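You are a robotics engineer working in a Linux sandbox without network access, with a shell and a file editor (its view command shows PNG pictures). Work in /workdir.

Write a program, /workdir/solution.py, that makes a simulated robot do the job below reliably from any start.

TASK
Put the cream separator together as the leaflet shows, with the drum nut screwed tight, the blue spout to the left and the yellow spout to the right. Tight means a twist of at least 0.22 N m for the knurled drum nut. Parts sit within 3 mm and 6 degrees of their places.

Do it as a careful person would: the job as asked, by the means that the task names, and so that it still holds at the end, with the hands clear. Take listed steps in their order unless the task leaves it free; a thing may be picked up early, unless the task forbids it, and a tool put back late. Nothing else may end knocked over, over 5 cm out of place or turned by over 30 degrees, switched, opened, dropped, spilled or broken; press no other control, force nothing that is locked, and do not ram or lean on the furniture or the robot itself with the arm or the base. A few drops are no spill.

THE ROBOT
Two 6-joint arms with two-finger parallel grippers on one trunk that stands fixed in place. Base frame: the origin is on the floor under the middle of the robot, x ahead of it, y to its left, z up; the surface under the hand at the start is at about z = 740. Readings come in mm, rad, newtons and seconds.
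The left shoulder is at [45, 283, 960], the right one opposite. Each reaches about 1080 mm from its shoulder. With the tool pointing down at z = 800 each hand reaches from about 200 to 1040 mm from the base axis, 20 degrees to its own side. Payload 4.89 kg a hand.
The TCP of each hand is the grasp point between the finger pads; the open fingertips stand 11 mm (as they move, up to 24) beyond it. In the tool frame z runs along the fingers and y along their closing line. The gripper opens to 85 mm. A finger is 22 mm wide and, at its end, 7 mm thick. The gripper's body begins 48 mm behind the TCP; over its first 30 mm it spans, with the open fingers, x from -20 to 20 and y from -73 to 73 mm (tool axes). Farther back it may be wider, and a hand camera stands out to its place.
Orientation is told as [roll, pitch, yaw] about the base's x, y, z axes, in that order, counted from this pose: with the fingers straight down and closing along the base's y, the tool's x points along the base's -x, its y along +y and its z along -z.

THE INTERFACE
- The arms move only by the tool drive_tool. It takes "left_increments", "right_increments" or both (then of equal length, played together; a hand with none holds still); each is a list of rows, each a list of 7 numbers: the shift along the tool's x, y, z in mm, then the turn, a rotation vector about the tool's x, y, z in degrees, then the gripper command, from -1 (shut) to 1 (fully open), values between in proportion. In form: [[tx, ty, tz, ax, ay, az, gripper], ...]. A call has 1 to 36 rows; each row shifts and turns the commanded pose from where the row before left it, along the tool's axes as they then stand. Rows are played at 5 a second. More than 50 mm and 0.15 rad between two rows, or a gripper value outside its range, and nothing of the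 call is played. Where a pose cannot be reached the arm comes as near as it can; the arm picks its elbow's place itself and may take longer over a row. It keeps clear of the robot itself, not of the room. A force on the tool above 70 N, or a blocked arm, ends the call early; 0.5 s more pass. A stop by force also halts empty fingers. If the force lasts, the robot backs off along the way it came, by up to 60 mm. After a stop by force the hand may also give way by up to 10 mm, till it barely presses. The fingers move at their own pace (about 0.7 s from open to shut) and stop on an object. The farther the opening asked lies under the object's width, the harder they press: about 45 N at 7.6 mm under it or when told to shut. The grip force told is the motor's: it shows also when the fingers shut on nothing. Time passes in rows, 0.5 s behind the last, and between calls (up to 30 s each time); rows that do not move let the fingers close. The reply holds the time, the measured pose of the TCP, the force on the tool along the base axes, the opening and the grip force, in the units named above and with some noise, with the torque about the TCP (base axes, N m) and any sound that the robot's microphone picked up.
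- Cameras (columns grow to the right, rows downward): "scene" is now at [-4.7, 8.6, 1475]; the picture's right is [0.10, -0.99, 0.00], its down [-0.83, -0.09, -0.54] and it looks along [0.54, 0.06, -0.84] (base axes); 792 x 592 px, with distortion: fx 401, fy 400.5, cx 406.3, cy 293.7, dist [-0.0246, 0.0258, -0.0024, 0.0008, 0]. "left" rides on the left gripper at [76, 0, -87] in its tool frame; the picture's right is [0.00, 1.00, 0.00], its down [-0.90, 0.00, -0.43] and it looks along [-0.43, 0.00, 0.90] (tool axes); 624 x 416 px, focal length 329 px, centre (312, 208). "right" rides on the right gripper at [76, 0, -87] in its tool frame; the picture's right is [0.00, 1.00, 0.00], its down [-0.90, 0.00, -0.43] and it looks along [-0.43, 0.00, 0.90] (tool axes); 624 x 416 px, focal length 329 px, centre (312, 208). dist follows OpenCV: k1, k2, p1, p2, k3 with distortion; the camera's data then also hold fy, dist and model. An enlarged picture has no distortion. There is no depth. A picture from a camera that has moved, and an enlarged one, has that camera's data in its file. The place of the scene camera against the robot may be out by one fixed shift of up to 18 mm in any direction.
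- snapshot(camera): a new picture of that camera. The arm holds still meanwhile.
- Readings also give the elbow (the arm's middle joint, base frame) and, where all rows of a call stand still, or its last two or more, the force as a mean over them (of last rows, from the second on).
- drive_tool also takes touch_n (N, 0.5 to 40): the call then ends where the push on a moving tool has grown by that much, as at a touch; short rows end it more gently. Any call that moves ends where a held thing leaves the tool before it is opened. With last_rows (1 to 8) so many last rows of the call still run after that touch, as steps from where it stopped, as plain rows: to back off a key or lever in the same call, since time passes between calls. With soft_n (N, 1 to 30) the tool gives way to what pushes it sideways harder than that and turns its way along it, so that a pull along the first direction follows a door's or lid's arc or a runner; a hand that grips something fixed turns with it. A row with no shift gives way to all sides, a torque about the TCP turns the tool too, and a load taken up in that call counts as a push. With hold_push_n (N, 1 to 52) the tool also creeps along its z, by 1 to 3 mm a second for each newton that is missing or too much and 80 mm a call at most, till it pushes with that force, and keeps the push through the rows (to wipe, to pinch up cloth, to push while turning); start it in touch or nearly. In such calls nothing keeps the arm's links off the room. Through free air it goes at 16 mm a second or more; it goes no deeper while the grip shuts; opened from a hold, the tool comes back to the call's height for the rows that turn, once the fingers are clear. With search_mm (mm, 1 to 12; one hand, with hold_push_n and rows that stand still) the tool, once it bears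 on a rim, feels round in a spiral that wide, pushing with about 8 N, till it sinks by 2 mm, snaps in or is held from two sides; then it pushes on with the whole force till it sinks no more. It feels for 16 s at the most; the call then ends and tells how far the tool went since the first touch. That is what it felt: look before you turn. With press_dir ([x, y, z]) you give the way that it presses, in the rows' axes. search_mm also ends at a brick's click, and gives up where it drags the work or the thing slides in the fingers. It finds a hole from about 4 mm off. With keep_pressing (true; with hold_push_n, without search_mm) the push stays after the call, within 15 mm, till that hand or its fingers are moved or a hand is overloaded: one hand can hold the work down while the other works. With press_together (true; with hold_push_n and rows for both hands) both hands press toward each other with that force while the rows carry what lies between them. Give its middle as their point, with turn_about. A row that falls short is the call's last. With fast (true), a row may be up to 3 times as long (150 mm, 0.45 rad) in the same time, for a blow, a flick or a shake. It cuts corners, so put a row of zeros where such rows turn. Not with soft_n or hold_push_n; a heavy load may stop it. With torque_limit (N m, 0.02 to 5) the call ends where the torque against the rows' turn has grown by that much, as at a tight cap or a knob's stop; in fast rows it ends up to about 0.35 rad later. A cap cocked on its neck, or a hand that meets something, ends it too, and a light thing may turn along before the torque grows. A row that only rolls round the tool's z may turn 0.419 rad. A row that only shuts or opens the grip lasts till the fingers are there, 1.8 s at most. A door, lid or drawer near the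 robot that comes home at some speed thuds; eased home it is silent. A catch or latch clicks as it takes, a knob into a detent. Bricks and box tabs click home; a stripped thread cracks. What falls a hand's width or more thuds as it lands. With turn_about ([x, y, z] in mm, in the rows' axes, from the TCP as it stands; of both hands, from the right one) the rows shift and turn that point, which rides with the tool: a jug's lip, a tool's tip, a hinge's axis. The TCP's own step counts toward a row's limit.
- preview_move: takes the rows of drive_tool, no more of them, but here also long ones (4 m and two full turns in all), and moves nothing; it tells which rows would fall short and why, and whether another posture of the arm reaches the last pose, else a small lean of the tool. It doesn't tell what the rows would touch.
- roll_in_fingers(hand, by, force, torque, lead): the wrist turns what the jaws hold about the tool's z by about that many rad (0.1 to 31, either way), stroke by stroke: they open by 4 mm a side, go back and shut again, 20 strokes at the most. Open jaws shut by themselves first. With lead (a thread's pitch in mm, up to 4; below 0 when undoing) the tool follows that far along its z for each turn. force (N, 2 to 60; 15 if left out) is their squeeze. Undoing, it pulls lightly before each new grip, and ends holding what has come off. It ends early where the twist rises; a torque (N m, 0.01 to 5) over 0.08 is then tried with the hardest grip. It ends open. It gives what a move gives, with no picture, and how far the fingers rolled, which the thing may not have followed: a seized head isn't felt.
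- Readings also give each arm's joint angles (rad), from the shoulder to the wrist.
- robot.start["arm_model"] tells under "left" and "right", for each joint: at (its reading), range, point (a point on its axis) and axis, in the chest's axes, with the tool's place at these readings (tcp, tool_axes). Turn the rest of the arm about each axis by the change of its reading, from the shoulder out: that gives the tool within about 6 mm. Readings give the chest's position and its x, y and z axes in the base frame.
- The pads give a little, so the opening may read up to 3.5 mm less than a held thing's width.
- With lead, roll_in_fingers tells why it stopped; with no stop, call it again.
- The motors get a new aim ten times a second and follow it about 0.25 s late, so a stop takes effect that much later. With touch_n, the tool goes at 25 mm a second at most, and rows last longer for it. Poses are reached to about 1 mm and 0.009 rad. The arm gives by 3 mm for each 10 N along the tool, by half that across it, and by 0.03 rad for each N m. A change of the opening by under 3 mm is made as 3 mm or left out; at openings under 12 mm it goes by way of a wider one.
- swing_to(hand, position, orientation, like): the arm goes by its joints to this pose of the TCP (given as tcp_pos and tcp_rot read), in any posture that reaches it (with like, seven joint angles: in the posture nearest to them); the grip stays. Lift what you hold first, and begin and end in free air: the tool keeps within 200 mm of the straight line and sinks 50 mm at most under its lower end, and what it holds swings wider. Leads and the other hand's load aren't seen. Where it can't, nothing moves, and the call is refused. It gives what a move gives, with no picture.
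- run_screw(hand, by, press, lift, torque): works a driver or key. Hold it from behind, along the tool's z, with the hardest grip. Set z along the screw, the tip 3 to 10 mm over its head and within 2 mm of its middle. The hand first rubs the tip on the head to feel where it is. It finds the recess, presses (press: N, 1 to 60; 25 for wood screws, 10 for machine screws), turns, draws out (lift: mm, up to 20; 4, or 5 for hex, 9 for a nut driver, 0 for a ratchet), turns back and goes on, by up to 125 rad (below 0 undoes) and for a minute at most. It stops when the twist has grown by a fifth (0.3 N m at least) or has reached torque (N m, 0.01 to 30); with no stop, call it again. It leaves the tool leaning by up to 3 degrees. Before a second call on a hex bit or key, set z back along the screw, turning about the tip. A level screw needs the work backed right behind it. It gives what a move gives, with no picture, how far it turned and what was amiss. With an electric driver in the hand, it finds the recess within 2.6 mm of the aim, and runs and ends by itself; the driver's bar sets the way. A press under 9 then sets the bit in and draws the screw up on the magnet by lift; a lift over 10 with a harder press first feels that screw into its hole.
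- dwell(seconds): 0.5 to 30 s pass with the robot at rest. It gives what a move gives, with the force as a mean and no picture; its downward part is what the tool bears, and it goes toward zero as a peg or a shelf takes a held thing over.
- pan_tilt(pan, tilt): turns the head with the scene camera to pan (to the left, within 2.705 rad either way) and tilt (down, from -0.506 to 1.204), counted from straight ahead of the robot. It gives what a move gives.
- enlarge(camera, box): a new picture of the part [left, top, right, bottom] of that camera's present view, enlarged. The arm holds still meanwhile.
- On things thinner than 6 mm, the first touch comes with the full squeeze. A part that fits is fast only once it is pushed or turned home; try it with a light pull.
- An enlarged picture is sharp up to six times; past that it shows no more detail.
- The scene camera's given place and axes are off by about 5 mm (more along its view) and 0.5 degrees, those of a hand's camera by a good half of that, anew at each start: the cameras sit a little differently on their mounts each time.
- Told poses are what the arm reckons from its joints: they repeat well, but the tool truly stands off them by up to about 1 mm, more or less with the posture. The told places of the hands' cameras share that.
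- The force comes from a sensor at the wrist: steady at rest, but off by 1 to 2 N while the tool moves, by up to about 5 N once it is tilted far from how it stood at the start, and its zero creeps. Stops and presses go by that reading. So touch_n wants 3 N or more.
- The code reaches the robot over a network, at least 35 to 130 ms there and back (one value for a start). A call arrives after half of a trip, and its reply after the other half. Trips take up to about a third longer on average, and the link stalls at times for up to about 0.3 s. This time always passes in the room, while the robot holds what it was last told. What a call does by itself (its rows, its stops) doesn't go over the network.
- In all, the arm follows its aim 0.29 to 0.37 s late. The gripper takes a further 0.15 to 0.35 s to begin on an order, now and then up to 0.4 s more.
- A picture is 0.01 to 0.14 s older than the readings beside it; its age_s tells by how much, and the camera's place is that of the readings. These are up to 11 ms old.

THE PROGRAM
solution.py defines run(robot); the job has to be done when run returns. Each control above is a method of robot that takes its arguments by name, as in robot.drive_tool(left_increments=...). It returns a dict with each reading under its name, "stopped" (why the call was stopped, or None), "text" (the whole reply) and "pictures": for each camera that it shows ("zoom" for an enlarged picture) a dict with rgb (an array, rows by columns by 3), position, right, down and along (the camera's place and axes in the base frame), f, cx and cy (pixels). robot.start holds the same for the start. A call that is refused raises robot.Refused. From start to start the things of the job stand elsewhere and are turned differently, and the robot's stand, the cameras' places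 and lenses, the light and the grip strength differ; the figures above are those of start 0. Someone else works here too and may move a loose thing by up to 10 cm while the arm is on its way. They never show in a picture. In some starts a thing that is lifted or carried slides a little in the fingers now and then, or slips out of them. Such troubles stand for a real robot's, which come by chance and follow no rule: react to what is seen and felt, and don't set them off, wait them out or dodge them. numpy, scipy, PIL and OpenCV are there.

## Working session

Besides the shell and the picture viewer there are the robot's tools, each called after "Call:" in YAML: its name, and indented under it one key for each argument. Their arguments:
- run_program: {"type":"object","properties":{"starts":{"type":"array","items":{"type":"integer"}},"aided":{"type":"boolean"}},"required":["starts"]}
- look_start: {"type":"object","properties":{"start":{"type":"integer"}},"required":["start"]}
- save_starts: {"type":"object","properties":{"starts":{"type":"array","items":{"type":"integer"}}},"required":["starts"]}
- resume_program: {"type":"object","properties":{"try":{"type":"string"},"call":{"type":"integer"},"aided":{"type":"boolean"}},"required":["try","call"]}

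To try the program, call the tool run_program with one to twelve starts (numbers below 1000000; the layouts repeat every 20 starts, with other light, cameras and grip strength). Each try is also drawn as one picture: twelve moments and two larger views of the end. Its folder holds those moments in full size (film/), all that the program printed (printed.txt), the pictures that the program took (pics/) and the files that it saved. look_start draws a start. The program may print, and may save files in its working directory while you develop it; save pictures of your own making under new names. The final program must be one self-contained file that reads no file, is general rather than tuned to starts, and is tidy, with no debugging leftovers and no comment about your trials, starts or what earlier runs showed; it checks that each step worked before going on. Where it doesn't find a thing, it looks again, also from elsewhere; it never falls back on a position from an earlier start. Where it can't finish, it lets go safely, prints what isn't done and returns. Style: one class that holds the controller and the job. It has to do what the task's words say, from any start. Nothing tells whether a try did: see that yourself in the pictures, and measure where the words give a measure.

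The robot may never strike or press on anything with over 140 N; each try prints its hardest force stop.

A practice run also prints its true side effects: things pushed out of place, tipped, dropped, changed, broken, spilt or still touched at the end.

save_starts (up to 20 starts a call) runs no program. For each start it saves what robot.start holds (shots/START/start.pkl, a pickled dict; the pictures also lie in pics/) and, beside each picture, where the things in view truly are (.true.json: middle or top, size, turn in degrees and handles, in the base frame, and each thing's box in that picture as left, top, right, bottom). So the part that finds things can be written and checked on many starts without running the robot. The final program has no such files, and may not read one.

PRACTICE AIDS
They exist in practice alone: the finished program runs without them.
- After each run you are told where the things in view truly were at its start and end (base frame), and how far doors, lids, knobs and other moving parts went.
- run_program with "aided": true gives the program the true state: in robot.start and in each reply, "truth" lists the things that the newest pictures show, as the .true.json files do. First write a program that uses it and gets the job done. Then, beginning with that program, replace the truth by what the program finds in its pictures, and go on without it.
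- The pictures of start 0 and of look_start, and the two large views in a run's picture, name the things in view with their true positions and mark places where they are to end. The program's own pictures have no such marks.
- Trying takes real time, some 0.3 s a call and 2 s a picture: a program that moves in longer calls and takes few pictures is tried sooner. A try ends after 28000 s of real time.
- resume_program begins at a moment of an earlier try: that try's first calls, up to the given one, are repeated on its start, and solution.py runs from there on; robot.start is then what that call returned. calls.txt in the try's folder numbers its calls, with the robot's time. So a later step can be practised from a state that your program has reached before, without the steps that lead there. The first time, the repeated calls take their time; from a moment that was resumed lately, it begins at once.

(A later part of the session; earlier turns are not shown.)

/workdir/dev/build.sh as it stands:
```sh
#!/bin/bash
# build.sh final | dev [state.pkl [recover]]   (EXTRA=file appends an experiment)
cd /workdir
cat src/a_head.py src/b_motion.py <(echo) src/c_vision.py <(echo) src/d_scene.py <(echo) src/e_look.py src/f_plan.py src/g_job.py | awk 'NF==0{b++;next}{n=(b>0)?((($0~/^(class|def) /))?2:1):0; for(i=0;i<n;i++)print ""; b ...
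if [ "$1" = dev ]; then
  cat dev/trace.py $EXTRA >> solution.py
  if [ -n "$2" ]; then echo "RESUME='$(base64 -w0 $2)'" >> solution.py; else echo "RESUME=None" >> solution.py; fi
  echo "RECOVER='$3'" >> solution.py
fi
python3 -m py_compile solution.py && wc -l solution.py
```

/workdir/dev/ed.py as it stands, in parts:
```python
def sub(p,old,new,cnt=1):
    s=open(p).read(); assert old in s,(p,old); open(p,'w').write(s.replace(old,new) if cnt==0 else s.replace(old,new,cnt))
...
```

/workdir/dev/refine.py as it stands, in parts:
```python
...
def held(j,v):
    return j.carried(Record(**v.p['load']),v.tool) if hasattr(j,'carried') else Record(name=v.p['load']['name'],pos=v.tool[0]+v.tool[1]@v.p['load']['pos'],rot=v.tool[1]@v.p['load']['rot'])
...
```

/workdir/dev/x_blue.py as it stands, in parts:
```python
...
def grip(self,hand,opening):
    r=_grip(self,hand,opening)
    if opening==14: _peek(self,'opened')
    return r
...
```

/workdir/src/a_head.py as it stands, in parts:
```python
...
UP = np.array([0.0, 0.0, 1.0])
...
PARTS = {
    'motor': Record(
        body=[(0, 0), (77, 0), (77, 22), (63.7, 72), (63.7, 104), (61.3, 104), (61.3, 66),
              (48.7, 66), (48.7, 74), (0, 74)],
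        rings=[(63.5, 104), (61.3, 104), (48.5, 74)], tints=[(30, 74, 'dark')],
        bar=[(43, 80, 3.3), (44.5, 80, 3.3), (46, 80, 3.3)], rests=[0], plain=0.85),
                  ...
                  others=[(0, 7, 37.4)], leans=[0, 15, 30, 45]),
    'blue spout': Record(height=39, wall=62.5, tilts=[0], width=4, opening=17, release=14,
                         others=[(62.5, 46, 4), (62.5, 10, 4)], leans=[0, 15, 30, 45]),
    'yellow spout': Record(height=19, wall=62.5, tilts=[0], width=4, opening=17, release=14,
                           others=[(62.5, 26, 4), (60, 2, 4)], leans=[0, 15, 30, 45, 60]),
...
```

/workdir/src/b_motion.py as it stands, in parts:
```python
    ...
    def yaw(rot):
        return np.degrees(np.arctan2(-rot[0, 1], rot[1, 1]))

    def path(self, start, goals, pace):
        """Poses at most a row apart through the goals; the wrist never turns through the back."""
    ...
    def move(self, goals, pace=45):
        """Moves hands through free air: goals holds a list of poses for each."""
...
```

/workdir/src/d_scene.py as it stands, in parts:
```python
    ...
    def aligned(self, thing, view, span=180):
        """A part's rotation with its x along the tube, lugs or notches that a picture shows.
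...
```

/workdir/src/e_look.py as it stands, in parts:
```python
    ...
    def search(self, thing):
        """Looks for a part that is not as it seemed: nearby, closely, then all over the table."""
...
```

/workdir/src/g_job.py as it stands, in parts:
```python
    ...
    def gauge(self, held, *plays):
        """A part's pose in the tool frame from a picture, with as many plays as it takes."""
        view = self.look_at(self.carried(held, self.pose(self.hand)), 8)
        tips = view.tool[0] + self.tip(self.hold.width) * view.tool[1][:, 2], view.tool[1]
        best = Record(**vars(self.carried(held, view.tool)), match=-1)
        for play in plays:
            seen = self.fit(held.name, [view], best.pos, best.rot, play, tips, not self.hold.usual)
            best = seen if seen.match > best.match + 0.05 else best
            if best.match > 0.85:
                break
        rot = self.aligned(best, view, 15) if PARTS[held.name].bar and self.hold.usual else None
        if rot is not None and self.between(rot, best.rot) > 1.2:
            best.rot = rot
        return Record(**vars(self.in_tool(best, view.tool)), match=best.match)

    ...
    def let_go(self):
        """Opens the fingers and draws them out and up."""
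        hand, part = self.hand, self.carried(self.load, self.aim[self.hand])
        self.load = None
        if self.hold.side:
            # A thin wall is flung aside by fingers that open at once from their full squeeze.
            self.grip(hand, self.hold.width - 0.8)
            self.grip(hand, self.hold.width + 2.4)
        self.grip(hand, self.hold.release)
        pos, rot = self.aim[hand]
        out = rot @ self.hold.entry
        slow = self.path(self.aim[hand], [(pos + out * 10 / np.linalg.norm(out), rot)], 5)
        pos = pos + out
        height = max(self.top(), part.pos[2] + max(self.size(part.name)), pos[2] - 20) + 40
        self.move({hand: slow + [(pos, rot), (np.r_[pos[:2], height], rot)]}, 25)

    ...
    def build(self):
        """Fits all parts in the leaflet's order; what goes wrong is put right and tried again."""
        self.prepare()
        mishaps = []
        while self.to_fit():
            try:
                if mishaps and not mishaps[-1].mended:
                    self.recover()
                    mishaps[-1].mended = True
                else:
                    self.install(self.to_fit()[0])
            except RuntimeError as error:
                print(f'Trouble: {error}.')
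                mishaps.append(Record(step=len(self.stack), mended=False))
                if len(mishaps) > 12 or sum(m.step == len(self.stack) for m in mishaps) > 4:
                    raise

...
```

```bash
cd /workdir; rm -rf src_v3; cp -r src src_v3; python3 - <<'E'
import sys; sys.path.insert(0,'dev')
from ed import *
sub(A,"'blue spout': Record(height=39, wall=62.5","'blue spout': Record(height=41, wall=62.5")
sub(A,"'yellow spout': Record(height=19, wall=62.5","'yellow spout': Record(height=21, wall=62.5")
sub(G,"""        if self.hold.side:
            # A thin wall is flung aside by fingers that open at once from their full squeeze.
            self.grip(hand, self.hold.width - 0.8)
            self.grip(hand, self.hold.width + 2.4)
        self.grip(hand, self.hold.release)
""","""        if 'spout' in part.name:
            # A spout is freed of the hand's push first, so that it settles by its own weight.
            self.move({hand: [(self.aim[hand][0] + 1.5 * UP, self.aim[hand][1])]})
        self.grip(hand, self.hold.release)
""")
sub(G,"""        rot = self.aligned(best, view, 15) if PARTS[held.name].bar and self.hold.usual else None
""","""        # The base always shows a notch, a spout its tube only on the camera's side of the hand.
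        marked = held.name == 'base' or 'spout' in held.name and held.rot[0, 0] > 0
        rot = self.aligned(best, view, 15) if marked and self.hold.usual else None
""")
sub(G,"if len(mishaps) > 12 or sum(m.step == len(self.stack) for m in mishaps) > 4:","if len(mishaps) > 15 or sum(m.step == len(self.stack) for m in mishaps) > 5:")
E
cat dev/ed.py; dev/build.sh dev; python3 - <<'E'
import re,glob,numpy as np
# heading error of spouts after locate
for d in sorted(glob.glob('/workdir/runs/02[789]_*')+glob.glob('/workdir/runs/034_*')):
    o=[]
    for l in open(d+'/log.txt'):
        m=re.search(r'locate  -> <(\w+) spout \[.*?\] h(\S+) .*yaw(\S+) tilt',l)
        if m:
            e=(float(m.group(2))-float(m.group(3))+180)%360-180
            if abs(e)>1.5: o.append((m.group(1),round(e,1),l.split()[-1]))
    if o: print(d[14:],o)
E
```

```text
def sub(p,old,new,cnt=1):
    s=open(p).read(); assert old in s,(p,old); open(p,'w').write(s.replace(old,new) if cnt==0 else s.replace(old,new,cnt))
def between(p,a,b,new):
    s=open(p).read(); i=s.index(a); k=s.index(b,i) if b else len(s); open(p,'w').write(s[:i]+new+s[k:])
A,B,C,D,E,F,G=('/workdir/src/'+f for f in('a_head.py','b_motion.py','c_vision.py','d_scene.py','e_look.py','f_plan.py','g_job.py'))
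T='/workdir/dev/trace.py'
1800 solution.py
028_start17 [('blue', -5.5, 'v064_locate_blue-spout')]
034_start37 [('blue', -2.1, 'v064_locate_blue-spout')]
```

```bash
cd /workdir; dev/build.sh final; awk 'length>100' solution.py | wc -l; grep -n "#" solution.py | grep -v "# ----" | cut -c1-140; python3 -m pyflakes solution.py 2>&1 | head; python3 - <<'E'
import ast,re
s=open('/workdir/solution.py').read(); t=ast.parse(s)
names=[n.name for c in t.body if isinstance(c,ast.ClassDef) for n in c.body if isinstance(n,ast.FunctionDef)]
print(len(names),[n for n in names if len(re.findall(r'\b'+n+r'\b',s))<2], [n for n in set(names) if names.count(n)>1])
consts=[x.id for n in t.body if isinstance(n,ast.Assign) for x in n.targets]
print([c for c in consts if len(re.findall(r'\b'+c+r'\b',s))<2])
imps=[a.asname or a.name for n in t.body if isinstance(n,(ast.Import,ast.ImportFrom)) for a in n.names]
print([c for c in imps if len(re.findall(r'\b'+c+r'\b',s))<2])
E
```

```text
1695 solution.py
0
33:# Where a hand's camera looks at the motor from: distance, yaw, tilt and offset to the side.
37:# Colours against the table's, as logarithms (brightness, red over green, blue over green),
38:# and how far each may stray.
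52:# body: the outline of the half section as (radius, height). rings: its edges that a picture shows.
53:# tints: rings of known colour. bar: (radius, height, half width) along the tube, lugs or notches.
54:# rests: the heights over the table at which it may lie. plain: how well its rings match in a good
55:# picture. The most distinct parts come first.
121:# The usual grip. height: of the fingertips over the part's foot. wall: the radius of the wall that
122:# is pinched, or 0 for a grip across the axis. tilts: of the tool. width, opening, release: the
123:# fingers' gap on the part, before and after.
124:# For a part that is hemmed in or has fallen over: other grips as (wall, height, width), and leans
125:# at which it may be left on the table: first those from which it rights itself, then its side.
153:# In the finished separator. height: of the part's foot over the table. on: the part that centres
154:# it. shows: the least evidence in a picture that it is there. lean: the most when it is seated.
263:            # The aim is known only by reckoning, so it is drawn toward the readings.
788:        # The stopper's head looks like the hole in any disc, so it comes last.
1264:                    # A seal that lies askew on the base's step is pinched on its high side.
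1298:            # A part that lies against another one may stay that close to it.
1454:        # The base always shows a notch, a spout its tube only on the camera's side of the hand.
1481:            # The palm meets the spindle before the lowest discs are down; they slide the rest.
1515:            # A spout is freed of the hand's push first, so that it settles by its own weight.
python3.13: No module named pyflakes
126 ['__init__'] []
[]
[]
```

Call:
run_program:
  starts: [1000,1001,1002,1003,1004,1005,1006,1007,1008,1009,1010,1011]

```text
start 1000: the program ran to its end; ended at 716 s after 336 calls; force stops 0; side effects: none; picture: runs/036_start1000/film.png
truly, at the start (base frame, mm): separator motor middle [470.0, 100.0, 792.0], turned -90.0 degrees; drum base middle [295.0, -92.0, 799.0], turned -84.0 degrees; rubber seal middle [273.0, 176.0, 759.0], turned -95.0 degrees; cone disc middle [456.0, -133.0, 753.0], turned -81.0 degrees; cone disc middle [608.0, -107.0, 753.0], turned 73.0 degrees; cone disc middle [472.0, -225.0, 753.0], turned -77.0 degrees; cone disc middle [559.0, -359.0, 753.0], turned -50.0 degrees; cone disc middle [611.0, 94.0, 753.0], turned 35.0 degrees; cone disc middle [612.0, -256.0, 753.0], turned 150.0 degrees; parting disc middle [516.0, -473.0, 755.0], turned -49.0 degrees; drum hood middle [443.0, -322.0, 786.0], turned -89.0 degrees; skim milk spout middle [310.0, 429.0, 777.0], turned 93.0 degrees; cream spout middle [299.0, -271.0, 763.0], turned -87.0 degrees; float chamber middle [584.0, 266.0, 771.0], turned -5.0 degrees; float middle [427.0, 423.0, 752.0], turned -173.0 degrees; milk bowl middle [596.0, 506.0, 781.0], turned 113.0 degrees
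truly, at the end (base frame, mm): separator motor middle [470.0, 100.0, 792.0], turned -90.0 degrees; drum base middle [470.0, 100.0, 873.0], turned -90.0 degrees; rubber seal middle [470.0, 99.0, 825.0], turned -125.0 degrees; cone disc middle [470.0, 100.0, 848.0], turned -77.0 degrees; cone disc middle [470.0, 100.0, 856.0], turned 73.0 degrees; cone disc middle [470.0, 100.0, 864.0], turned -92.0 degrees; cone disc middle [470.0, 100.0, 840.0], turned 37.0 degrees; skim milk spout middle [471.0, 129.0, 875.0], turned 91.0 degrees; cream spout middle [470.0, 71.0, 907.0], turned -90.0 degrees; float chamber middle [470.0, 100.0, 941.0], turned -5.0 degrees; float middle [470.0, 100.0, 953.0], turned -174.0 degrees; milk bowl middle [471.0, 100.0, 1005.0], turned 109.0 degrees; milk stopper middle [470.0, 100.0, 1023.0], turned -95.0 degrees; knurled drum nut middle [470.0, 100.0, 927.0], turned -25.0 degrees; drying board middle [275.0, 208.0, 751.0], turned -95.0 degrees
The separator is assembled.

start 1001: the program ran to its end; ended at 720 s after 343 calls; force stops 0; side effects: none; picture: runs/036_start1001/film.png
truly, at the start (base frame, mm): separator motor middle [470.0, 100.0, 792.0], turned -90.0 degrees; drum base middle [318.0, -71.0, 799.0], turned 28.0 degrees; rubber seal middle [274.0, 165.0, 759.0], turned -94.0 degrees; cone disc middle [471.0, -67.0, 753.0], turned -161.0 degrees; cone disc middle [611.0, 146.0, 753.0], turned 12.0 degrees; cone disc middle [453.0, -165.0, 753.0], turned -75.0 degrees; cone disc middle [591.0, -80.0, 753.0], turned 178.0 degrees; cone disc middle [603.0, 50.0, 753.0], turned 124.0 degrees; cone disc middle [583.0, -220.0, 753.0], turned -7.0 degrees; parting disc middle [583.0, -372.0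, 755.0], turned 113.0 degrees; drum hood middle [438.0, -356.0, 786.0], turned -91.0 degrees; skim milk spout middle [418.0, 469.0, 777.0], turned 93.0 degrees; cream spout middle [308.0, -305.0, 763.0], turned -85.0 degrees; float chamber middle [499.0, 293.0, 771.0], turned -89.0 degrees; float middle [389.0, 220.0, 752.0], turned -96.0 degrees; milk bowl middle [725.0, 328.0, 781.0], turned -157.0 degrees
truly, at the end (base frame, mm): separator motor middle [470.0, 100.0, 792.0], turned -90.0 degrees; drum base middle [470.0, 100.0, 873.0], turned 91.0 degrees; rubber seal middle [469.0, 100.0, 825.0], turned -108.0 degrees; cone disc middle [470.0, 100.0, 856.0], turned -160.0 degrees; cone disc middle [470.0, 100.0, 848.0], turned 15.0 degrees; cone disc middle [470.0, 100.0, 872.0], turned -74.0 degrees; cone disc middle [470.0, 100.0, 864.0], turned 178.0 degrees; cone disc middle [470.0, 100.0, 840.0], turned 126.0 degrees; cone disc middle [471.0, 100.0, 880.0], turned -7.0 degrees; skim milk spout middle [470.0, 129.0, 875.0], turned 90.0 degrees; cream spout middle [470.0, 71.0, 907.0], turned -90.0 degrees; float chamber middle [469.0, 100.0, 941.0], turned -89.0 degrees; float middle [470.0, 100.0, 953.0], turned -111.0 degrees; milk bowl middle [469.0, 100.0, 1005.0], turned -157.0 degrees; milk stopper middle [469.0, 100.0, 1023.0], turned -94.0 degrees; knurled drum nut middle [470.0, 100.0, 927.0], turned 87.0 degrees
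The separator is assembled.

start 1002: the program ran to its end; ended at 699 s after 345 calls; force stops 0; side effects: none; picture: runs/036_start1002/film.png
truly, at the start (base frame, mm): separator motor middle [557.0, 90.0, 792.0], turned 177.0 degrees; drum base middle [340.0, -84.0, 799.0], turned -91.0 degrees; rubber seal middle [301.0, 125.0, 759.0], turned -92.0 degrees; cone disc middle [451.0, -63.0, 753.0], turned -83.0 degrees; cone disc middle [447.0, -149.0, 753.0], turned -78.0 degrees; cone disc middle [452.0, -239.0, 753.0], turned -84.0 degrees; cone disc middle [561.0, -52.0, 753.0], turned -90.0 degrees; cone disc middle [597.0, -136.0, 753.0], turned -89.0 degrees; cone disc middle [549.0, -226.0, 753.0], turned -91.0 degrees; parting disc middle [588.0, -325.0, 755.0], turned -100.0 degrees; drum hood middle [421.0, -418.0, 786.0], turned -78.0 degrees; skim milk spout middle [329.0, 410.0, 777.0], turned 94.0 degrees; cream spout middle [321.0, -247.0, 763.0], turned -88.0 degrees; float chamber middle [538.0, 306.0, 771.0], turned -107.0 degrees; float middle [397.0, 156.0, 752.0], turned -44.0 degrees; milk bowl middle [520.0, 528.0, 781.0], turned 9.0 degrees
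truly, at the end (base frame, mm): separator motor middle [556.0, 88.0, 792.0], turned -91.0 degrees; rubber seal middle [555.0, 87.0, 825.0], turned -122.0 degrees; cone disc middle [555.0, 87.0, 856.0], turned -88.0 degrees; skim milk spout middle [556.0, 117.0, 875.0], turned 90.0 degrees; cream spout middle [557.0, 60.0, 907.0], turned -88.0 degrees; float chamber middle [555.0, 89.0, 941.0], turned -107.0 degrees; float middle [555.0, 89.0, 953.0], turned -44.0 degrees; milk bowl middle [556.0, 89.0, 1005.0], turned 8.0 degrees; milk stopper middle [556.0, 90.0, 1023.0], turned -92.0 degrees; drying board middle [303.0, 157.0, 751.0], turned -92.0 degrees
The separator is assembled.

start 1003: the program ran to its end; ended at 778 s after 391 calls; force stops 0; side effects: none; picture: runs/036_start1003/film.png
truly, at the start (base frame, mm): separator motor middle [505.0, 102.0, 792.0], turned -179.0 degrees; drum base middle [337.0, -59.0, 799.0], turned 39.0 degrees; rubber seal middle [295.0, 183.0, 759.0], turned -93.0 degrees; cone disc middle [456.0, -74.0, 753.0], turned -110.0 degrees; cone disc middle [461.0, -169.0, 753.0], turned 90.0 degrees; cone disc middle [449.0, -274.0, 753.0], turned -152.0 degrees; cone disc middle [589.0, -28.0, 753.0], turned -90.0 degrees; cone disc middle [545.0, -108.0, 753.0], turned -78.0 degrees; cone disc middle [583.0, -224.0, 753.0], turned -79.0 degrees; parting disc middle [561.0, -416.0, 755.0], turned 109.0 degrees; drum hood middle [392.0, -455.0, 786.0], turned -75.0 degrees; skim milk spout middle [309.0, 439.0, 777.0], turned 96.0 degrees; cream spout middle [321.0, -271.0, 763.0], turned -89.0 degrees; float chamber middle [578.0, 286.0, 771.0], turned -82.0 degrees; float middle [450.0, 281.0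, 752.0], turned -1.0 degrees; milk bowl middle [514.0, 525.0, 781.0], turned -161.0 degrees
truly, at the end (base frame, mm): separator motor middle [505.0, 100.0, 792.0], turned -91.0 degrees; drum base middle [505.0, 100.0, 873.0], turned 90.0 degrees; rubber seal middle [505.0, 99.0, 825.0], turned -71.0 degrees; cone disc middle [505.0, 100.0, 848.0], turned -106.0 degrees; cone disc middle [505.0, 100.0, 864.0], turned 90.0 degrees; cone disc middle [505.0, 100.0, 840.0], turned -89.0 degrees; cone disc middle [505.0, 100.0, 856.0], turned -76.0 degrees; cone disc middle [505.0, 100.0, 872.0], turned -79.0 degrees; skim milk spout middle [505.0, 129.0, 875.0], turned 89.0 degrees; cream spout middle [505.0, 71.0, 907.0], turned -90.0 degrees; float chamber middle [505.0, 100.0, 941.0], turned -82.0 degrees; float middle [504.0, 100.0, 953.0], turned -1.0 degrees; milk bowl middle [505.0, 100.0, 1005.0], turned -162.0 degrees; milk stopper middle [504.0, 100.0, 1023.0], turned -93.0 degrees; knurled drum nut middle [505.0, 100.0, 927.0], turned -49.0 degrees; drying board middle [297.0, 215.0, 751.0], turned -93.0 degrees
Trouble: stopped in row 5 (right hand): the held thing left the tool; the commanded pose is now the measured one.
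The separator is assembled.

start 1004: the program ran to its end; ended at 671 s after 328 calls; force stops 0; side effects: none; picture: runs/036_start1004/film.png
truly, at the start (base frame, mm): separator motor middle [565.0, 153.0, 792.0], turned -91.0 degrees; drum base middle [390.0, -16.0, 799.0], turned -93.0 degrees; rubber seal middle [388.0, 208.0, 759.0], turned -84.0 degrees; cone disc middle [704.0, 70.0, 753.0], turned 121.0 degrees; cone disc middle [532.0, -10.0, 753.0], turned 118.0 degrees; cone disc middle [562.0, -117.0, 753.0], turned -179.0 degrees; cone disc middle [744.0, 182.0, 753.0], turned 67.0 degrees; cone disc middle [643.0, -42.0, 753.0], turned 4.0 degrees; cone disc middle [675.0, -152.0, 753.0], turned -14.0 degrees; parting disc middle [658.0, -314.0, 755.0], turned -88.0 degrees; drum hood middle [556.0, -310.0, 786.0], turned -162.0 degrees; skim milk spout middle [407.0, 511.0, 777.0], turned 89.0 degrees; cream spout middle [393.0, -201.0, 763.0], turned -92.0 degrees; float chamber middle [603.0, 369.0, 771.0], turned -89.0 degrees; float middle [493.0, 286.0, 752.0], turned -106.0 degrees; milk bowl middle [642.0, 593.0, 781.0], turned -9.0 degrees
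truly, at the end (base frame, mm): separator motor middle [565.0, 153.0, 792.0], turned -91.0 degrees; drum base middle [565.0, 152.0, 873.0], turned -90.0 degrees; rubber seal middle [565.0, 153.0, 825.0], turned -71.0 degrees; cone disc middle [564.0, 152.0, 840.0], turned 121.0 degrees; cone disc middle [564.0, 153.0, 848.0], turned 119.0 degrees; cone disc middle [565.0, 152.0, 872.0], turned -177.0 degrees; cone disc middle [564.0, 153.0, 856.0], turned 68.0 degrees; skim milk spout middle [564.0, 181.0, 875.0], turned 90.0 degrees; cream spout middle [564.0, 123.0, 907.0], turned -91.0 degrees; float chamber middle [565.0, 153.0, 941.0], turned -89.0 degrees; float middle [565.0, 153.0, 953.0], turned -122.0 degrees; milk bowl middle [565.0, 153.0, 1005.0], turned -9.0 degrees; milk stopper middle [564.0, 153.0, 1023.0], turned -84.0 degrees; knurled drum nut middle [565.0, 152.0, 927.0], turned 20.0 degrees; drying board middle [384.0, 239.0, 751.0], turned -84.0 degrees
The separator is assembled.

start 1005: the program ran to its end; ended at 678 s after 328 calls; force stops 0; side effects: none; picture: runs/036_start1005/film.png
truly, at the start (base frame, mm): separator motor middle [520.0, 150.0, 792.0], turned -90.0 degrees; drum base middle [368.0, -38.0, 799.0], turned -90.0 degrees; rubber seal middle [332.0, 220.0, 759.0], turned -95.0 degrees; cone disc middle [471.0, 5.0, 753.0], turned -85.0 degrees; cone disc middle [550.0, -17.0, 753.0], turned -95.0 degrees; cone disc middle [501.0, -164.0, 753.0], turned -87.0 degrees; cone disc middle [669.0, 109.0, 753.0], turned -98.0 degrees; cone disc middle [664.0, 8.0, 753.0], turned -98.0 degrees; cone disc middle [622.0, -120.0, 753.0], turned -25.0 degrees; parting disc middle [436.0, -373.0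, 755.0], turned 139.0 degrees; drum hood middle [607.0, -349.0, 786.0], turned -91.0 degrees; skim milk spout middle [373.0, 514.0, 777.0], turned 82.0 degrees; cream spout middle [383.0, -204.0, 763.0], turned -92.0 degrees; float chamber middle [533.0, 371.0, 771.0], turned -89.0 degrees; float middle [691.0, 214.0, 752.0], turned -46.0 degrees; milk bowl middle [625.0, 568.0, 781.0], turned 91.0 degrees
truly, at the end (base frame, mm): separator motor middle [520.0, 150.0, 792.0], turned -90.0 degrees; drum base middle [520.0, 150.0, 873.0], turned -89.0 degrees; rubber seal middle [520.0, 150.0, 825.0], turned -123.0 degrees; cone disc middle [520.0, 149.0, 840.0], turned -81.0 degrees; cone disc middle [520.0, 150.0, 856.0], turned -94.0 degrees; cone disc middle [520.0, 150.0, 880.0], turned -86.0 degrees; cone disc middle [520.0, 149.0, 848.0], turned -100.0 degrees; cone disc middle [520.0, 150.0, 864.0], turned -97.0 degrees; cone disc middle [520.0, 150.0, 872.0], turned -24.0 degrees; skim milk spout middle [520.0, 179.0, 875.0], turned 90.0 degrees; cream spout middle [520.0, 121.0, 907.0], turned -90.0 degrees; float chamber middle [518.0, 150.0, 941.0], turned -89.0 degrees; float middle [518.0, 150.0, 953.0], turned -45.0 degrees; milk bowl middle [518.0, 150.0, 1005.0], turned 91.0 degrees; milk stopper middle [518.0, 150.0, 1023.0], turned -95.0 degrees; knurled drum nut middle [520.0, 150.0, 927.0], turned -55.0 degrees
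The separator is assembled.

start 1006: the program ran to its end; ended at 681 s after 336 calls; force stops 0; side effects: none; picture: runs/036_start1006/film.png
truly, at the start (base frame, mm): separator motor middle [470.0, 100.0, 792.0], turned -90.0 degrees; drum base middle [355.0, -53.0, 799.0], turned 0.0 degrees; rubber seal middle [278.0, 161.0, 759.0], turned -97.0 degrees; cone disc middle [628.0, 96.0, 753.0], turned 61.0 degrees; cone disc middle [423.0, -159.0, 753.0], turned -145.0 degrees; cone disc middle [538.0, -267.0, 753.0], turned 101.0 degrees; cone disc middle [619.0, -18.0, 753.0], turned 103.0 degrees; cone disc middle [615.0, -115.0, 753.0], turned 109.0 degrees; cone disc middle [494.0, -63.0, 753.0], turned 92.0 degrees; parting disc middle [547.0, -388.0, 755.0], turned 43.0 degrees; drum hood middle [389.0, -464.0, 786.0], turned -17.0 degrees; skim milk spout middle [301.0, 458.0, 777.0], turned 89.0 degrees; cream spout middle [298.0, -222.0, 763.0], turned -90.0 degrees; float chamber middle [545.0, 300.0, 771.0], turned -66.0 degrees; float middle [402.0, 278.0, 752.0], turned -111.0 degrees; milk bowl middle [532.0, 533.0, 781.0], turned -139.0 degrees
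truly, at the end (base frame, mm): separator motor middle [470.0, 100.0, 792.0], turned -90.0 degrees; drum base middle [470.0, 100.0, 873.0], turned 91.0 degrees; rubber seal middle [469.0, 101.0, 825.0], turned -70.0 degrees; cone disc middle [470.0, 100.0, 840.0], turned 62.0 degrees; cone disc middle [470.0, 100.0, 872.0], turned -144.0 degrees; cone disc middle [470.0, 100.0, 864.0], turned 111.0 degrees; cone disc middle [470.0, 100.0, 848.0], turned 95.0 degrees; skim milk spout middle [470.0, 129.0, 875.0], turned 90.0 degrees; cream spout middle [470.0, 71.0, 907.0], turned -90.0 degrees; float chamber middle [469.0, 100.0, 941.0], turned -66.0 degrees; float middle [469.0, 101.0, 953.0], turned -111.0 degrees; milk bowl middle [469.0, 101.0, 1005.0], turned -140.0 degrees; milk stopper middle [468.0, 101.0, 1023.0], turned -98.0 degrees; knurled drum nut middle [470.0, 100.0, 927.0], turned 115.0 degrees; drying board middle [282.0, 193.0, 751.0], turned -97.0 degrees
The separator is assembled.

start 1007: the program ran to its end; ended at 834 s after 420 calls; force stops 0; side effects: none; picture: runs/036_start1007/film.png
truly, at the start (base frame, mm): separator motor middle [455.0, 76.0, 792.0], turned -100.0 degrees; drum base middle [284.0, -147.0, 799.0], turned -97.0 degrees; rubber seal middle [297.0, 71.0, 759.0], turned -94.0 degrees; cone disc middle [602.0, 21.0, 753.0], turned -152.0 degrees; cone disc middle [427.0, -184.0, 753.0], turned 150.0 degrees; cone disc middle [458.0, -318.0, 753.0], turned -86.0 degrees; cone disc middle [561.0, -91.0, 753.0], turned -87.0 degrees; cone disc middle [543.0, -189.0, 753.0], turned 73.0 degrees; cone disc middle [609.0, -304.0, 753.0], turned -172.0 degrees; parting disc middle [489.0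, -483.0, 755.0], turned 43.0 degrees; drum hood middle [416.0, -79.0, 786.0], turned -98.0 degrees; skim milk spout middle [316.0, 403.0, 777.0], turned 92.0 degrees; cream spout middle [324.0, -343.0, 763.0], turned -89.0 degrees; float chamber middle [678.0, 206.0, 771.0], turned -67.0 degrees; float middle [517.0, 241.0, 752.0], turned 20.0 degrees; milk bowl middle [580.0, 540.0, 781.0], turned -35.0 degrees
truly, at the end (base frame, mm): separator motor middle [454.0, 75.0, 792.0], turned -90.0 degrees; skim milk spout middle [454.0, 103.0, 875.0], turned 90.0 degrees; cream spout middle [455.0, 46.0, 907.0], turned -90.0 degrees; float chamber middle [454.0, 75.0, 941.0], turned -67.0 degrees; float middle [453.0, 75.0, 953.0], turned 20.0 degrees; milk bowl middle [453.0, 75.0, 1005.0], turned -36.0 degrees; milk stopper middle [453.0, 75.0, 1023.0], turned -101.0 degrees; leaflet middle [771.0, -257.0, 873.0], turned -92.0 degrees
Trouble: stopped in row 6 (right hand): the held thing left the tool; the commanded pose is now the measured one.
Trouble: stopped in row 9 (left hand): the held thing left the tool; the commanded pose is now the measured one.
The separator is assembled.

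start 1008: the program ran to its end; ended at 700 s after 346 calls; force stops 0; side effects: none; picture: runs/036_start1008/film.png
truly, at the start (base frame, mm): separator motor middle [509.0, -9.0, 792.0], turned 88.0 degrees; drum base middle [341.0, -187.0, 799.0], turned 88.0 degrees; rubber seal middle [341.0, 99.0, 759.0], turned -87.0 degrees; cone disc middle [500.0, -161.0, 753.0], turned -68.0 degrees; cone disc middle [694.0, -69.0, 753.0], turned -121.0 degrees; cone disc middle [618.0, -540.0, 753.0], turned 111.0 degrees; cone disc middle [607.0, -136.0, 753.0], turned -86.0 degrees; cone disc middle [511.0, -430.0, 753.0], turned 173.0 degrees; cone disc middle [619.0, -347.0, 753.0], turned -112.0 degrees; parting disc middle [625.0, -225.0, 755.0], turned -66.0 degrees; drum hood middle [471.0, -282.0, 786.0], turned -151.0 degrees; skim milk spout middle [426.0, 377.0, 777.0], turned -67.0 degrees; cream spout middle [377.0, -457.0, 763.0], turned -104.0 degrees; float chamber middle [522.0, 162.0, 771.0], turned -97.0 degrees; float middle [642.0, 214.0, 752.0], turned 0.0 degrees; milk bowl middle [687.0, 368.0, 781.0], turned 90.0 degrees
truly, at the end (base frame, mm): separator motor middle [509.0, -9.0, 792.0], turned -90.0 degrees; cone disc middle [509.0, -10.0, 840.0], turned -70.0 degrees; cone disc middle [509.0, -10.0, 856.0], turned -120.0 degrees; cone disc middle [509.0, -10.0, 848.0], turned -83.0 degrees; skim milk spout middle [508.0, 20.0, 875.0], turned 90.0 degrees; cream spout middle [509.0, -38.0, 907.0], turned -90.0 degrees; float chamber middle [509.0, -9.0, 941.0], turned -112.0 degrees; milk bowl middle [509.0, -9.0, 1005.0], turned 90.0 degrees; milk stopper middle [509.0, -9.0, 1023.0], turned -86.0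 degrees; drying board middle [339.0, 131.0, 751.0], turned -87.0 degrees
The separator is assembled.

start 1009: the program ran to its end; ended at 696 s after 338 calls; force stops 0; side effects: none; picture: runs/036_start1009/film.png
truly, at the start (base frame, mm): separator motor middle [459.0, 159.0, 792.0], turned -92.0 degrees; drum base middle [293.0, -54.0, 799.0], turned -87.0 degrees; rubber seal middle [296.0, 220.0, 759.0], turned -86.0 degrees; cone disc middle [438.0, 17.0, 753.0], turned -112.0 degrees; cone disc middle [464.0, -94.0, 753.0], turned -99.0 degrees; cone disc middle [471.0, -196.0, 753.0], turned -86.0 degrees; cone disc middle [545.0, 0.0, 753.0], turned -77.0 degrees; cone disc middle [619.0, -97.0, 753.0], turned -91.0 degrees; cone disc middle [577.0, -248.0, 753.0], turned -100.0 degrees; parting disc middle [611.0, -369.0, 755.0], turned 87.0 degrees; drum hood middle [460.0, -372.0, 786.0], turned 139.0 degrees; skim milk spout middle [354.0, 482.0, 777.0], turned 115.0 degrees; cream spout middle [311.0, -236.0, 763.0], turned -91.0 degrees; float chamber middle [549.0, 338.0, 771.0], turned 101.0 degrees; float middle [608.0, 137.0, 752.0], turned -22.0 degrees; milk bowl middle [604.0, 539.0, 781.0], turned 87.0 degrees
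truly, at the end (base frame, mm): separator motor middle [459.0, 159.0, 792.0], turned -92.0 degrees; drum base middle [459.0, 159.0, 873.0], turned -91.0 degrees; rubber seal middle [459.0, 159.0, 825.0], turned -55.0 degrees; cone disc middle [459.0, 159.0, 840.0], turned -124.0 degrees; cone disc middle [459.0, 159.0, 856.0], turned -99.0 degrees; cone disc middle [459.0, 160.0, 872.0], turned -86.0 degrees; cone disc middle [459.0, 159.0, 848.0], turned -74.0 degrees; cone disc middle [459.0, 159.0, 864.0], turned -90.0 degrees; skim milk spout middle [459.0, 188.0, 875.0], turned 90.0 degrees; cream spout middle [459.0, 130.0, 907.0], turned -90.0 degrees; float chamber middle [458.0, 159.0, 941.0], turned 101.0 degrees; float middle [458.0, 159.0, 953.0], turned -37.0 degrees; milk bowl middle [458.0, 159.0, 1005.0], turned 86.0 degrees; milk stopper middle [458.0, 159.0, 1023.0], turned -86.0 degrees; knurled drum nut middle [459.0, 159.0, 927.0], turned 180.0 degrees; drying board middle [294.0, 252.0, 751.0], turned -86.0 degrees
The separator is assembled.

start 1010: the program ran to its end; ended at 733 s after 340 calls; force stops 0; side effects: none; picture: runs/036_start1010/film.png
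truly, at the start (base frame, mm): separator motor middle [565.0, 43.0, 792.0], turned -175.0 degrees; drum base middle [454.0, -136.0, 799.0], turned -172.0 degrees; rubber seal middle [386.0, 139.0, 759.0], turned -83.0 degrees; cone disc middle [576.0, -102.0, 753.0], turned -97.0 degrees; cone disc middle [586.0, -199.0, 753.0], turned 167.0 degrees; cone disc middle [572.0, -290.0, 753.0], turned -62.0 degrees; cone disc middle [707.0, 42.0, 753.0], turned 133.0 degrees; cone disc middle [724.0, -56.0, 753.0], turned 161.0 degrees; cone disc middle [718.0, -170.0, 753.0], turned -174.0 degrees; parting disc middle [599.0, -493.0, 755.0], turned -82.0 degrees; drum hood middle [678.0, -392.0, 786.0], turned -8.0 degrees; skim milk spout middle [458.0, 426.0, 777.0], turned 86.0 degrees; cream spout middle [403.0, -317.0, 763.0], turned -96.0 degrees; float chamber middle [727.0, 233.0, 771.0], turned -127.0 degrees; float middle [543.0, 203.0, 752.0], turned -87.0 degrees; milk bowl middle [691.0, 479.0, 781.0], turned 131.0 degrees
truly, at the end (base frame, mm): separator motor middle [566.0, 41.0, 792.0], turned -91.0 degrees; drum base middle [566.0, 41.0, 873.0], turned -91.0 degrees; rubber seal middle [565.0, 41.0, 825.0], turned -84.0 degrees; parting disc middle [566.0, 40.0, 890.0], turned -84.0 degrees; drum hood middle [566.0, 40.0, 874.0], turned -14.0 degrees; skim milk spout middle [458.0, 426.0, 777.0], turned 86.0 degrees; cream spout middle [403.0, -317.0, 763.0], turned -96.0 degrees; float chamber middle [727.0, 233.0, 771.0], turned -127.0 degrees; float middle [543.0, 203.0, 752.0], turned -87.0 degrees; milk bowl middle [691.0, 479.0, 781.0], turned 131.0 degrees; milk stopper middle [375.0, 225.0, 796.0], turned -83.0 degrees; knurled drum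 nut middle [555.0, 40.0, 934.0], turned -49.0 degrees; drying board middle [382.0, 171.0, 751.0], turned -83.0 degrees
Trouble: stopped in row 6 (right hand): the held thing left the tool; the commanded pose is now the measured one.
Trouble: the nut is not on its seat.
Trouble: the right arm fell short.
Trouble: the left arm fell short.
Trouble: the right arm fell short.
Trouble: the left arm fell short.
Stopped: the left arm fell short. Not fitted: nut, blue spout, yellow spout, chamber, float, bowl, stopper.
The hands could not be drawn back: the right arm fell short.

start 1011: the program ran to its end; ended at 724 s after 344 calls; force stops 0; side effects: none; picture: runs/036_start1011/film.png
truly, at the start (base frame, mm): separator motor middle [452.0, 115.0, 792.0], turned 175.0 degrees; drum base middle [336.0, -54.0, 799.0], turned -93.0 degrees; rubber seal middle [293.0, 132.0, 759.0], turned -88.0 degrees; cone disc middle [486.0, -23.0, 753.0], turned -82.0 degrees; cone disc middle [458.0, -102.0, 753.0], turned 96.0 degrees; cone disc middle [455.0, -180.0, 753.0], turned -90.0 degrees; cone disc middle [608.0, 79.0, 753.0], turned -141.0 degrees; cone disc middle [588.0, -54.0, 753.0], turned -153.0 degrees; cone disc middle [624.0, -166.0, 753.0], turned -85.0 degrees; parting disc middle [548.0, -308.0, 755.0], turned 36.0 degrees; drum hood middle [445.0, -267.0, 786.0], turned -86.0 degrees; skim milk spout middle [409.0, 531.0, 777.0], turned 105.0 degrees; cream spout middle [306.0, -220.0, 763.0], turned -96.0 degrees; float chamber middle [489.0, 291.0, 771.0], turned -92.0 degrees; float middle [366.0, 315.0, 752.0], turned -91.0 degrees; milk bowl middle [630.0, 526.0, 781.0], turned -160.0 degrees
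truly, at the end (base frame, mm): separator motor middle [452.0, 114.0, 792.0], turned -90.0 degrees; rubber seal middle [451.0, 114.0, 825.0], turned -57.0 degrees; cone disc middle [452.0, 114.0, 840.0], turned -63.0 degrees; cone disc middle [452.0, 114.0, 848.0], turned -138.0 degrees; cone disc middle [452.0, 114.0, 856.0], turned -151.0 degrees; skim milk spout middle [453.0, 143.0, 875.0], turned 90.0 degrees; cream spout middle [453.0, 85.0, 907.0], turned -90.0 degrees; float chamber middle [451.0, 114.0, 941.0], turned -107.0 degrees; milk bowl middle [452.0, 114.0, 1005.0], turned -160.0 degrees; milk stopper middle [451.0, 114.0, 1023.0], turned -88.0 degrees; drying board middle [292.0, 164.0, 751.0], turned -88.0 degrees
The separator is assembled.
```

```bash
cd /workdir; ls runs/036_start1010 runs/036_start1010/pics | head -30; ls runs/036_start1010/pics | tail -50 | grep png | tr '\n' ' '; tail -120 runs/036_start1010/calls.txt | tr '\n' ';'
```

```text
runs/036_start1010:
calls.txt
film
film.png
pics
printed.txt
solution.py

runs/036_start1010/pics:
000_left.json
000_left.png
000_right.json
000_right.png
000_scene.json
000_scene.png
003_left.json
003_left.png
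004_right.json
004_right.png
007_left.json
007_left.png
008_right.json
008_right.png
010_left.json
010_left.png
011_right.json
011_right.png
013_left.json
013_left.png
014_right.json
290_left.png 291_right.png 293_left.png 294_right.png 298_zoom.png 301_zoom.png 304_zoom.png 314_zoom.png 317_zoom.png 321_zoom.png 335_zoom.png 337_zoom.png 339_zoom.png 342_left.png 343_right.png 345_left.png 346_right.png 348_left.png 349_right.png 351_left.png 352_right.png 357_zoom.png 360_zoom.png 365_zoom.png 369_zoom.png 221 380.4 s enlarge;222 382.2 s drive_tool;223 384.4 s drive_tool;224 384.4 s enlarge;225 386.7 s drive_tool;226 388.5 s drive_tool;227 393.5 s drive_tool;228 393.6 s enlarge;229 394.8 s drive_tool;230 401.2 s drive_tool;231 402.5 s drive_tool;232 404.2 s drive_tool;233 405.8 s drive_tool;234 405.9 s enlarge;235 406.0 s preview_move;236 409.4 s drive_tool;237 409.4 s enlarge;238 411.2 s drive_tool;239 413.4 s drive_tool;240 413.4 s enlarge;241 415.7 s drive_tool;242 417.4 s drive_tool;243 419.3 s drive_tool;244 421.0 s drive_tool;245 423.4 s drive_tool;246 424.9 s drive_tool;247 426.5 s drive_tool;248 426.5 s snapshot;249 426.6 s snapshot;250 428.7 s drive_tool;251 428.8 s snapshot;252 428.8 s snapshot;253 431.0 s drive_tool;254 431.0 s snapshot;255 431.1 s snapshot;256 433.3 s drive_tool;257 433.3 s snapshot;258 433.4 s snapshot;259 444.1 s drive_tool;260 447.4 s drive_tool;261 447.5 s enlarge;262 448.4 s preview_move;263 451.5 s drive_tool;264 451.5 s enlarge;265 453.1 s drive_tool;266 456.3 s drive_tool;267 456.3 s enlarge;268 458.6 s drive_tool;269 460.4 s drive_tool;270 463.6 s drive_tool;271 466.4 s drive_tool;272 467.7 s drive_tool;273 471.1 s drive_tool;274 471.1 s preview_move;275 473.3 s drive_tool;276 473.4 s enlarge;277 475.1 s drive_tool;278 477.3 s drive_tool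;279 477.3 s enlarge;280 479.4 s drive_tool;281 481.2 s drive_tool;282 485.0 s drive_tool;283 485.0 s enlarge;284 486.2 s drive_tool;285 489.0 s drive_tool;286 532.6 s roll_in_fingers;287 576.0 s roll_in_fingers;288 609.3 s roll_in_fingers;289 651.0 s roll_in_fingers;290 652.0 s drive_tool;291 653.7 s drive_tool;292 656.1 s drive_tool;293 656.1 s enlarge;294 660.1 s drive_tool;295 660.2 s enlarge;296 665.8 s drive_tool;297 665.8 s enlarge;298 668.0 s drive_tool;299 672.4 s drive_tool;300 672.4 s snapshot;301 672.5 s snapshot;302 674.6 s drive_tool;303 674.7 s snapshot;304 674.7 s snapshot;305 676.9 s drive_tool;306 676.9 s snapshot;307 677.0 s snapshot;308 679.1 s drive_tool;309 679.2 s snapshot;310 679.3 s snapshot;311 688.6 s drive_tool;312 688.7 s preview_move;313 692.2 s drive_tool;314 692.2 s enlarge;315 694.1 s drive_tool;316 696.1 s drive_tool;317 696.1 s enlarge;318 698.3 s drive_tool;319 707.5 s roll_in_fingers;320 709.2 s drive_tool;321 710.8 s drive_tool;322 710.8 s enlarge;323 711.8 s drive_tool;324 712.8 s drive_tool;325 713.7 s drive_tool;326 713.7 s enlarge;327 714.7 s drive_tool;328 715.7 s drive_tool;329 716.6 s drive_tool;330 717.8 s drive_tool;331 719.7 s drive_tool;332 721.3 s drive_tool;333 723.2 s drive_tool;334 724.6 s drive_tool;335 726.2 s drive_tool;336 727.4 s drive_tool;337 728.5 s drive_tool;338 729.5 s drive_tool;339 731.2 s drive_tool;340 733.5 s drive_tool;
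```

View /workdir/runs/036_start1010/film.png

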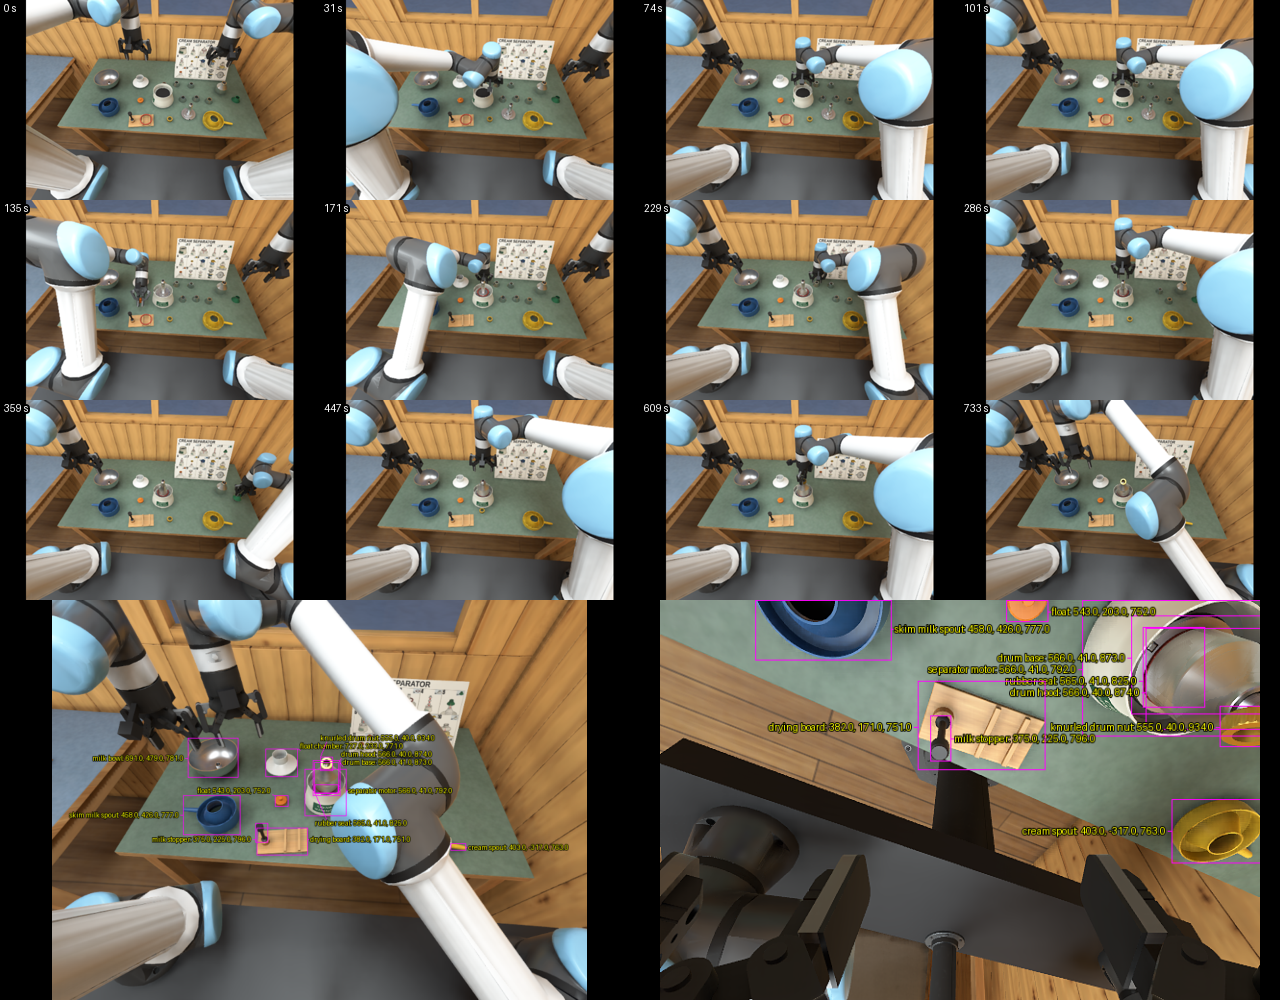

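```bash
cd /workdir/runs/036_start1010/pics; ls | grep zoom.png | tail -16 | tr '\n' ' '; python3 - <<'E'
from PIL import Image, ImageDraw
import glob
fs=sorted(glob.glob('*_zoom.png'))[-12:]
W,H=420,280
im=Image.new('RGB',(W*4,H*3))
for i,f in enumerate(fs):
    a=Image.open(f).convert('RGB').resize((W,H)); ImageDraw.Draw(a).text((4,4),f,fill=(255,0,255)); im.paste(a,(i%4*W,i//4*H))
im.save('/workdir/t.png')
E
```

```text
269_zoom.png 272_zoom.png 275_zoom.png 298_zoom.png 301_zoom.png 304_zoom.png 314_zoom.png 317_zoom.png 321_zoom.png 335_zoom.png 337_zoom.png 339_zoom.png 357_zoom.png 360_zoom.png 365_zoom.png 369_zoom.png 
```

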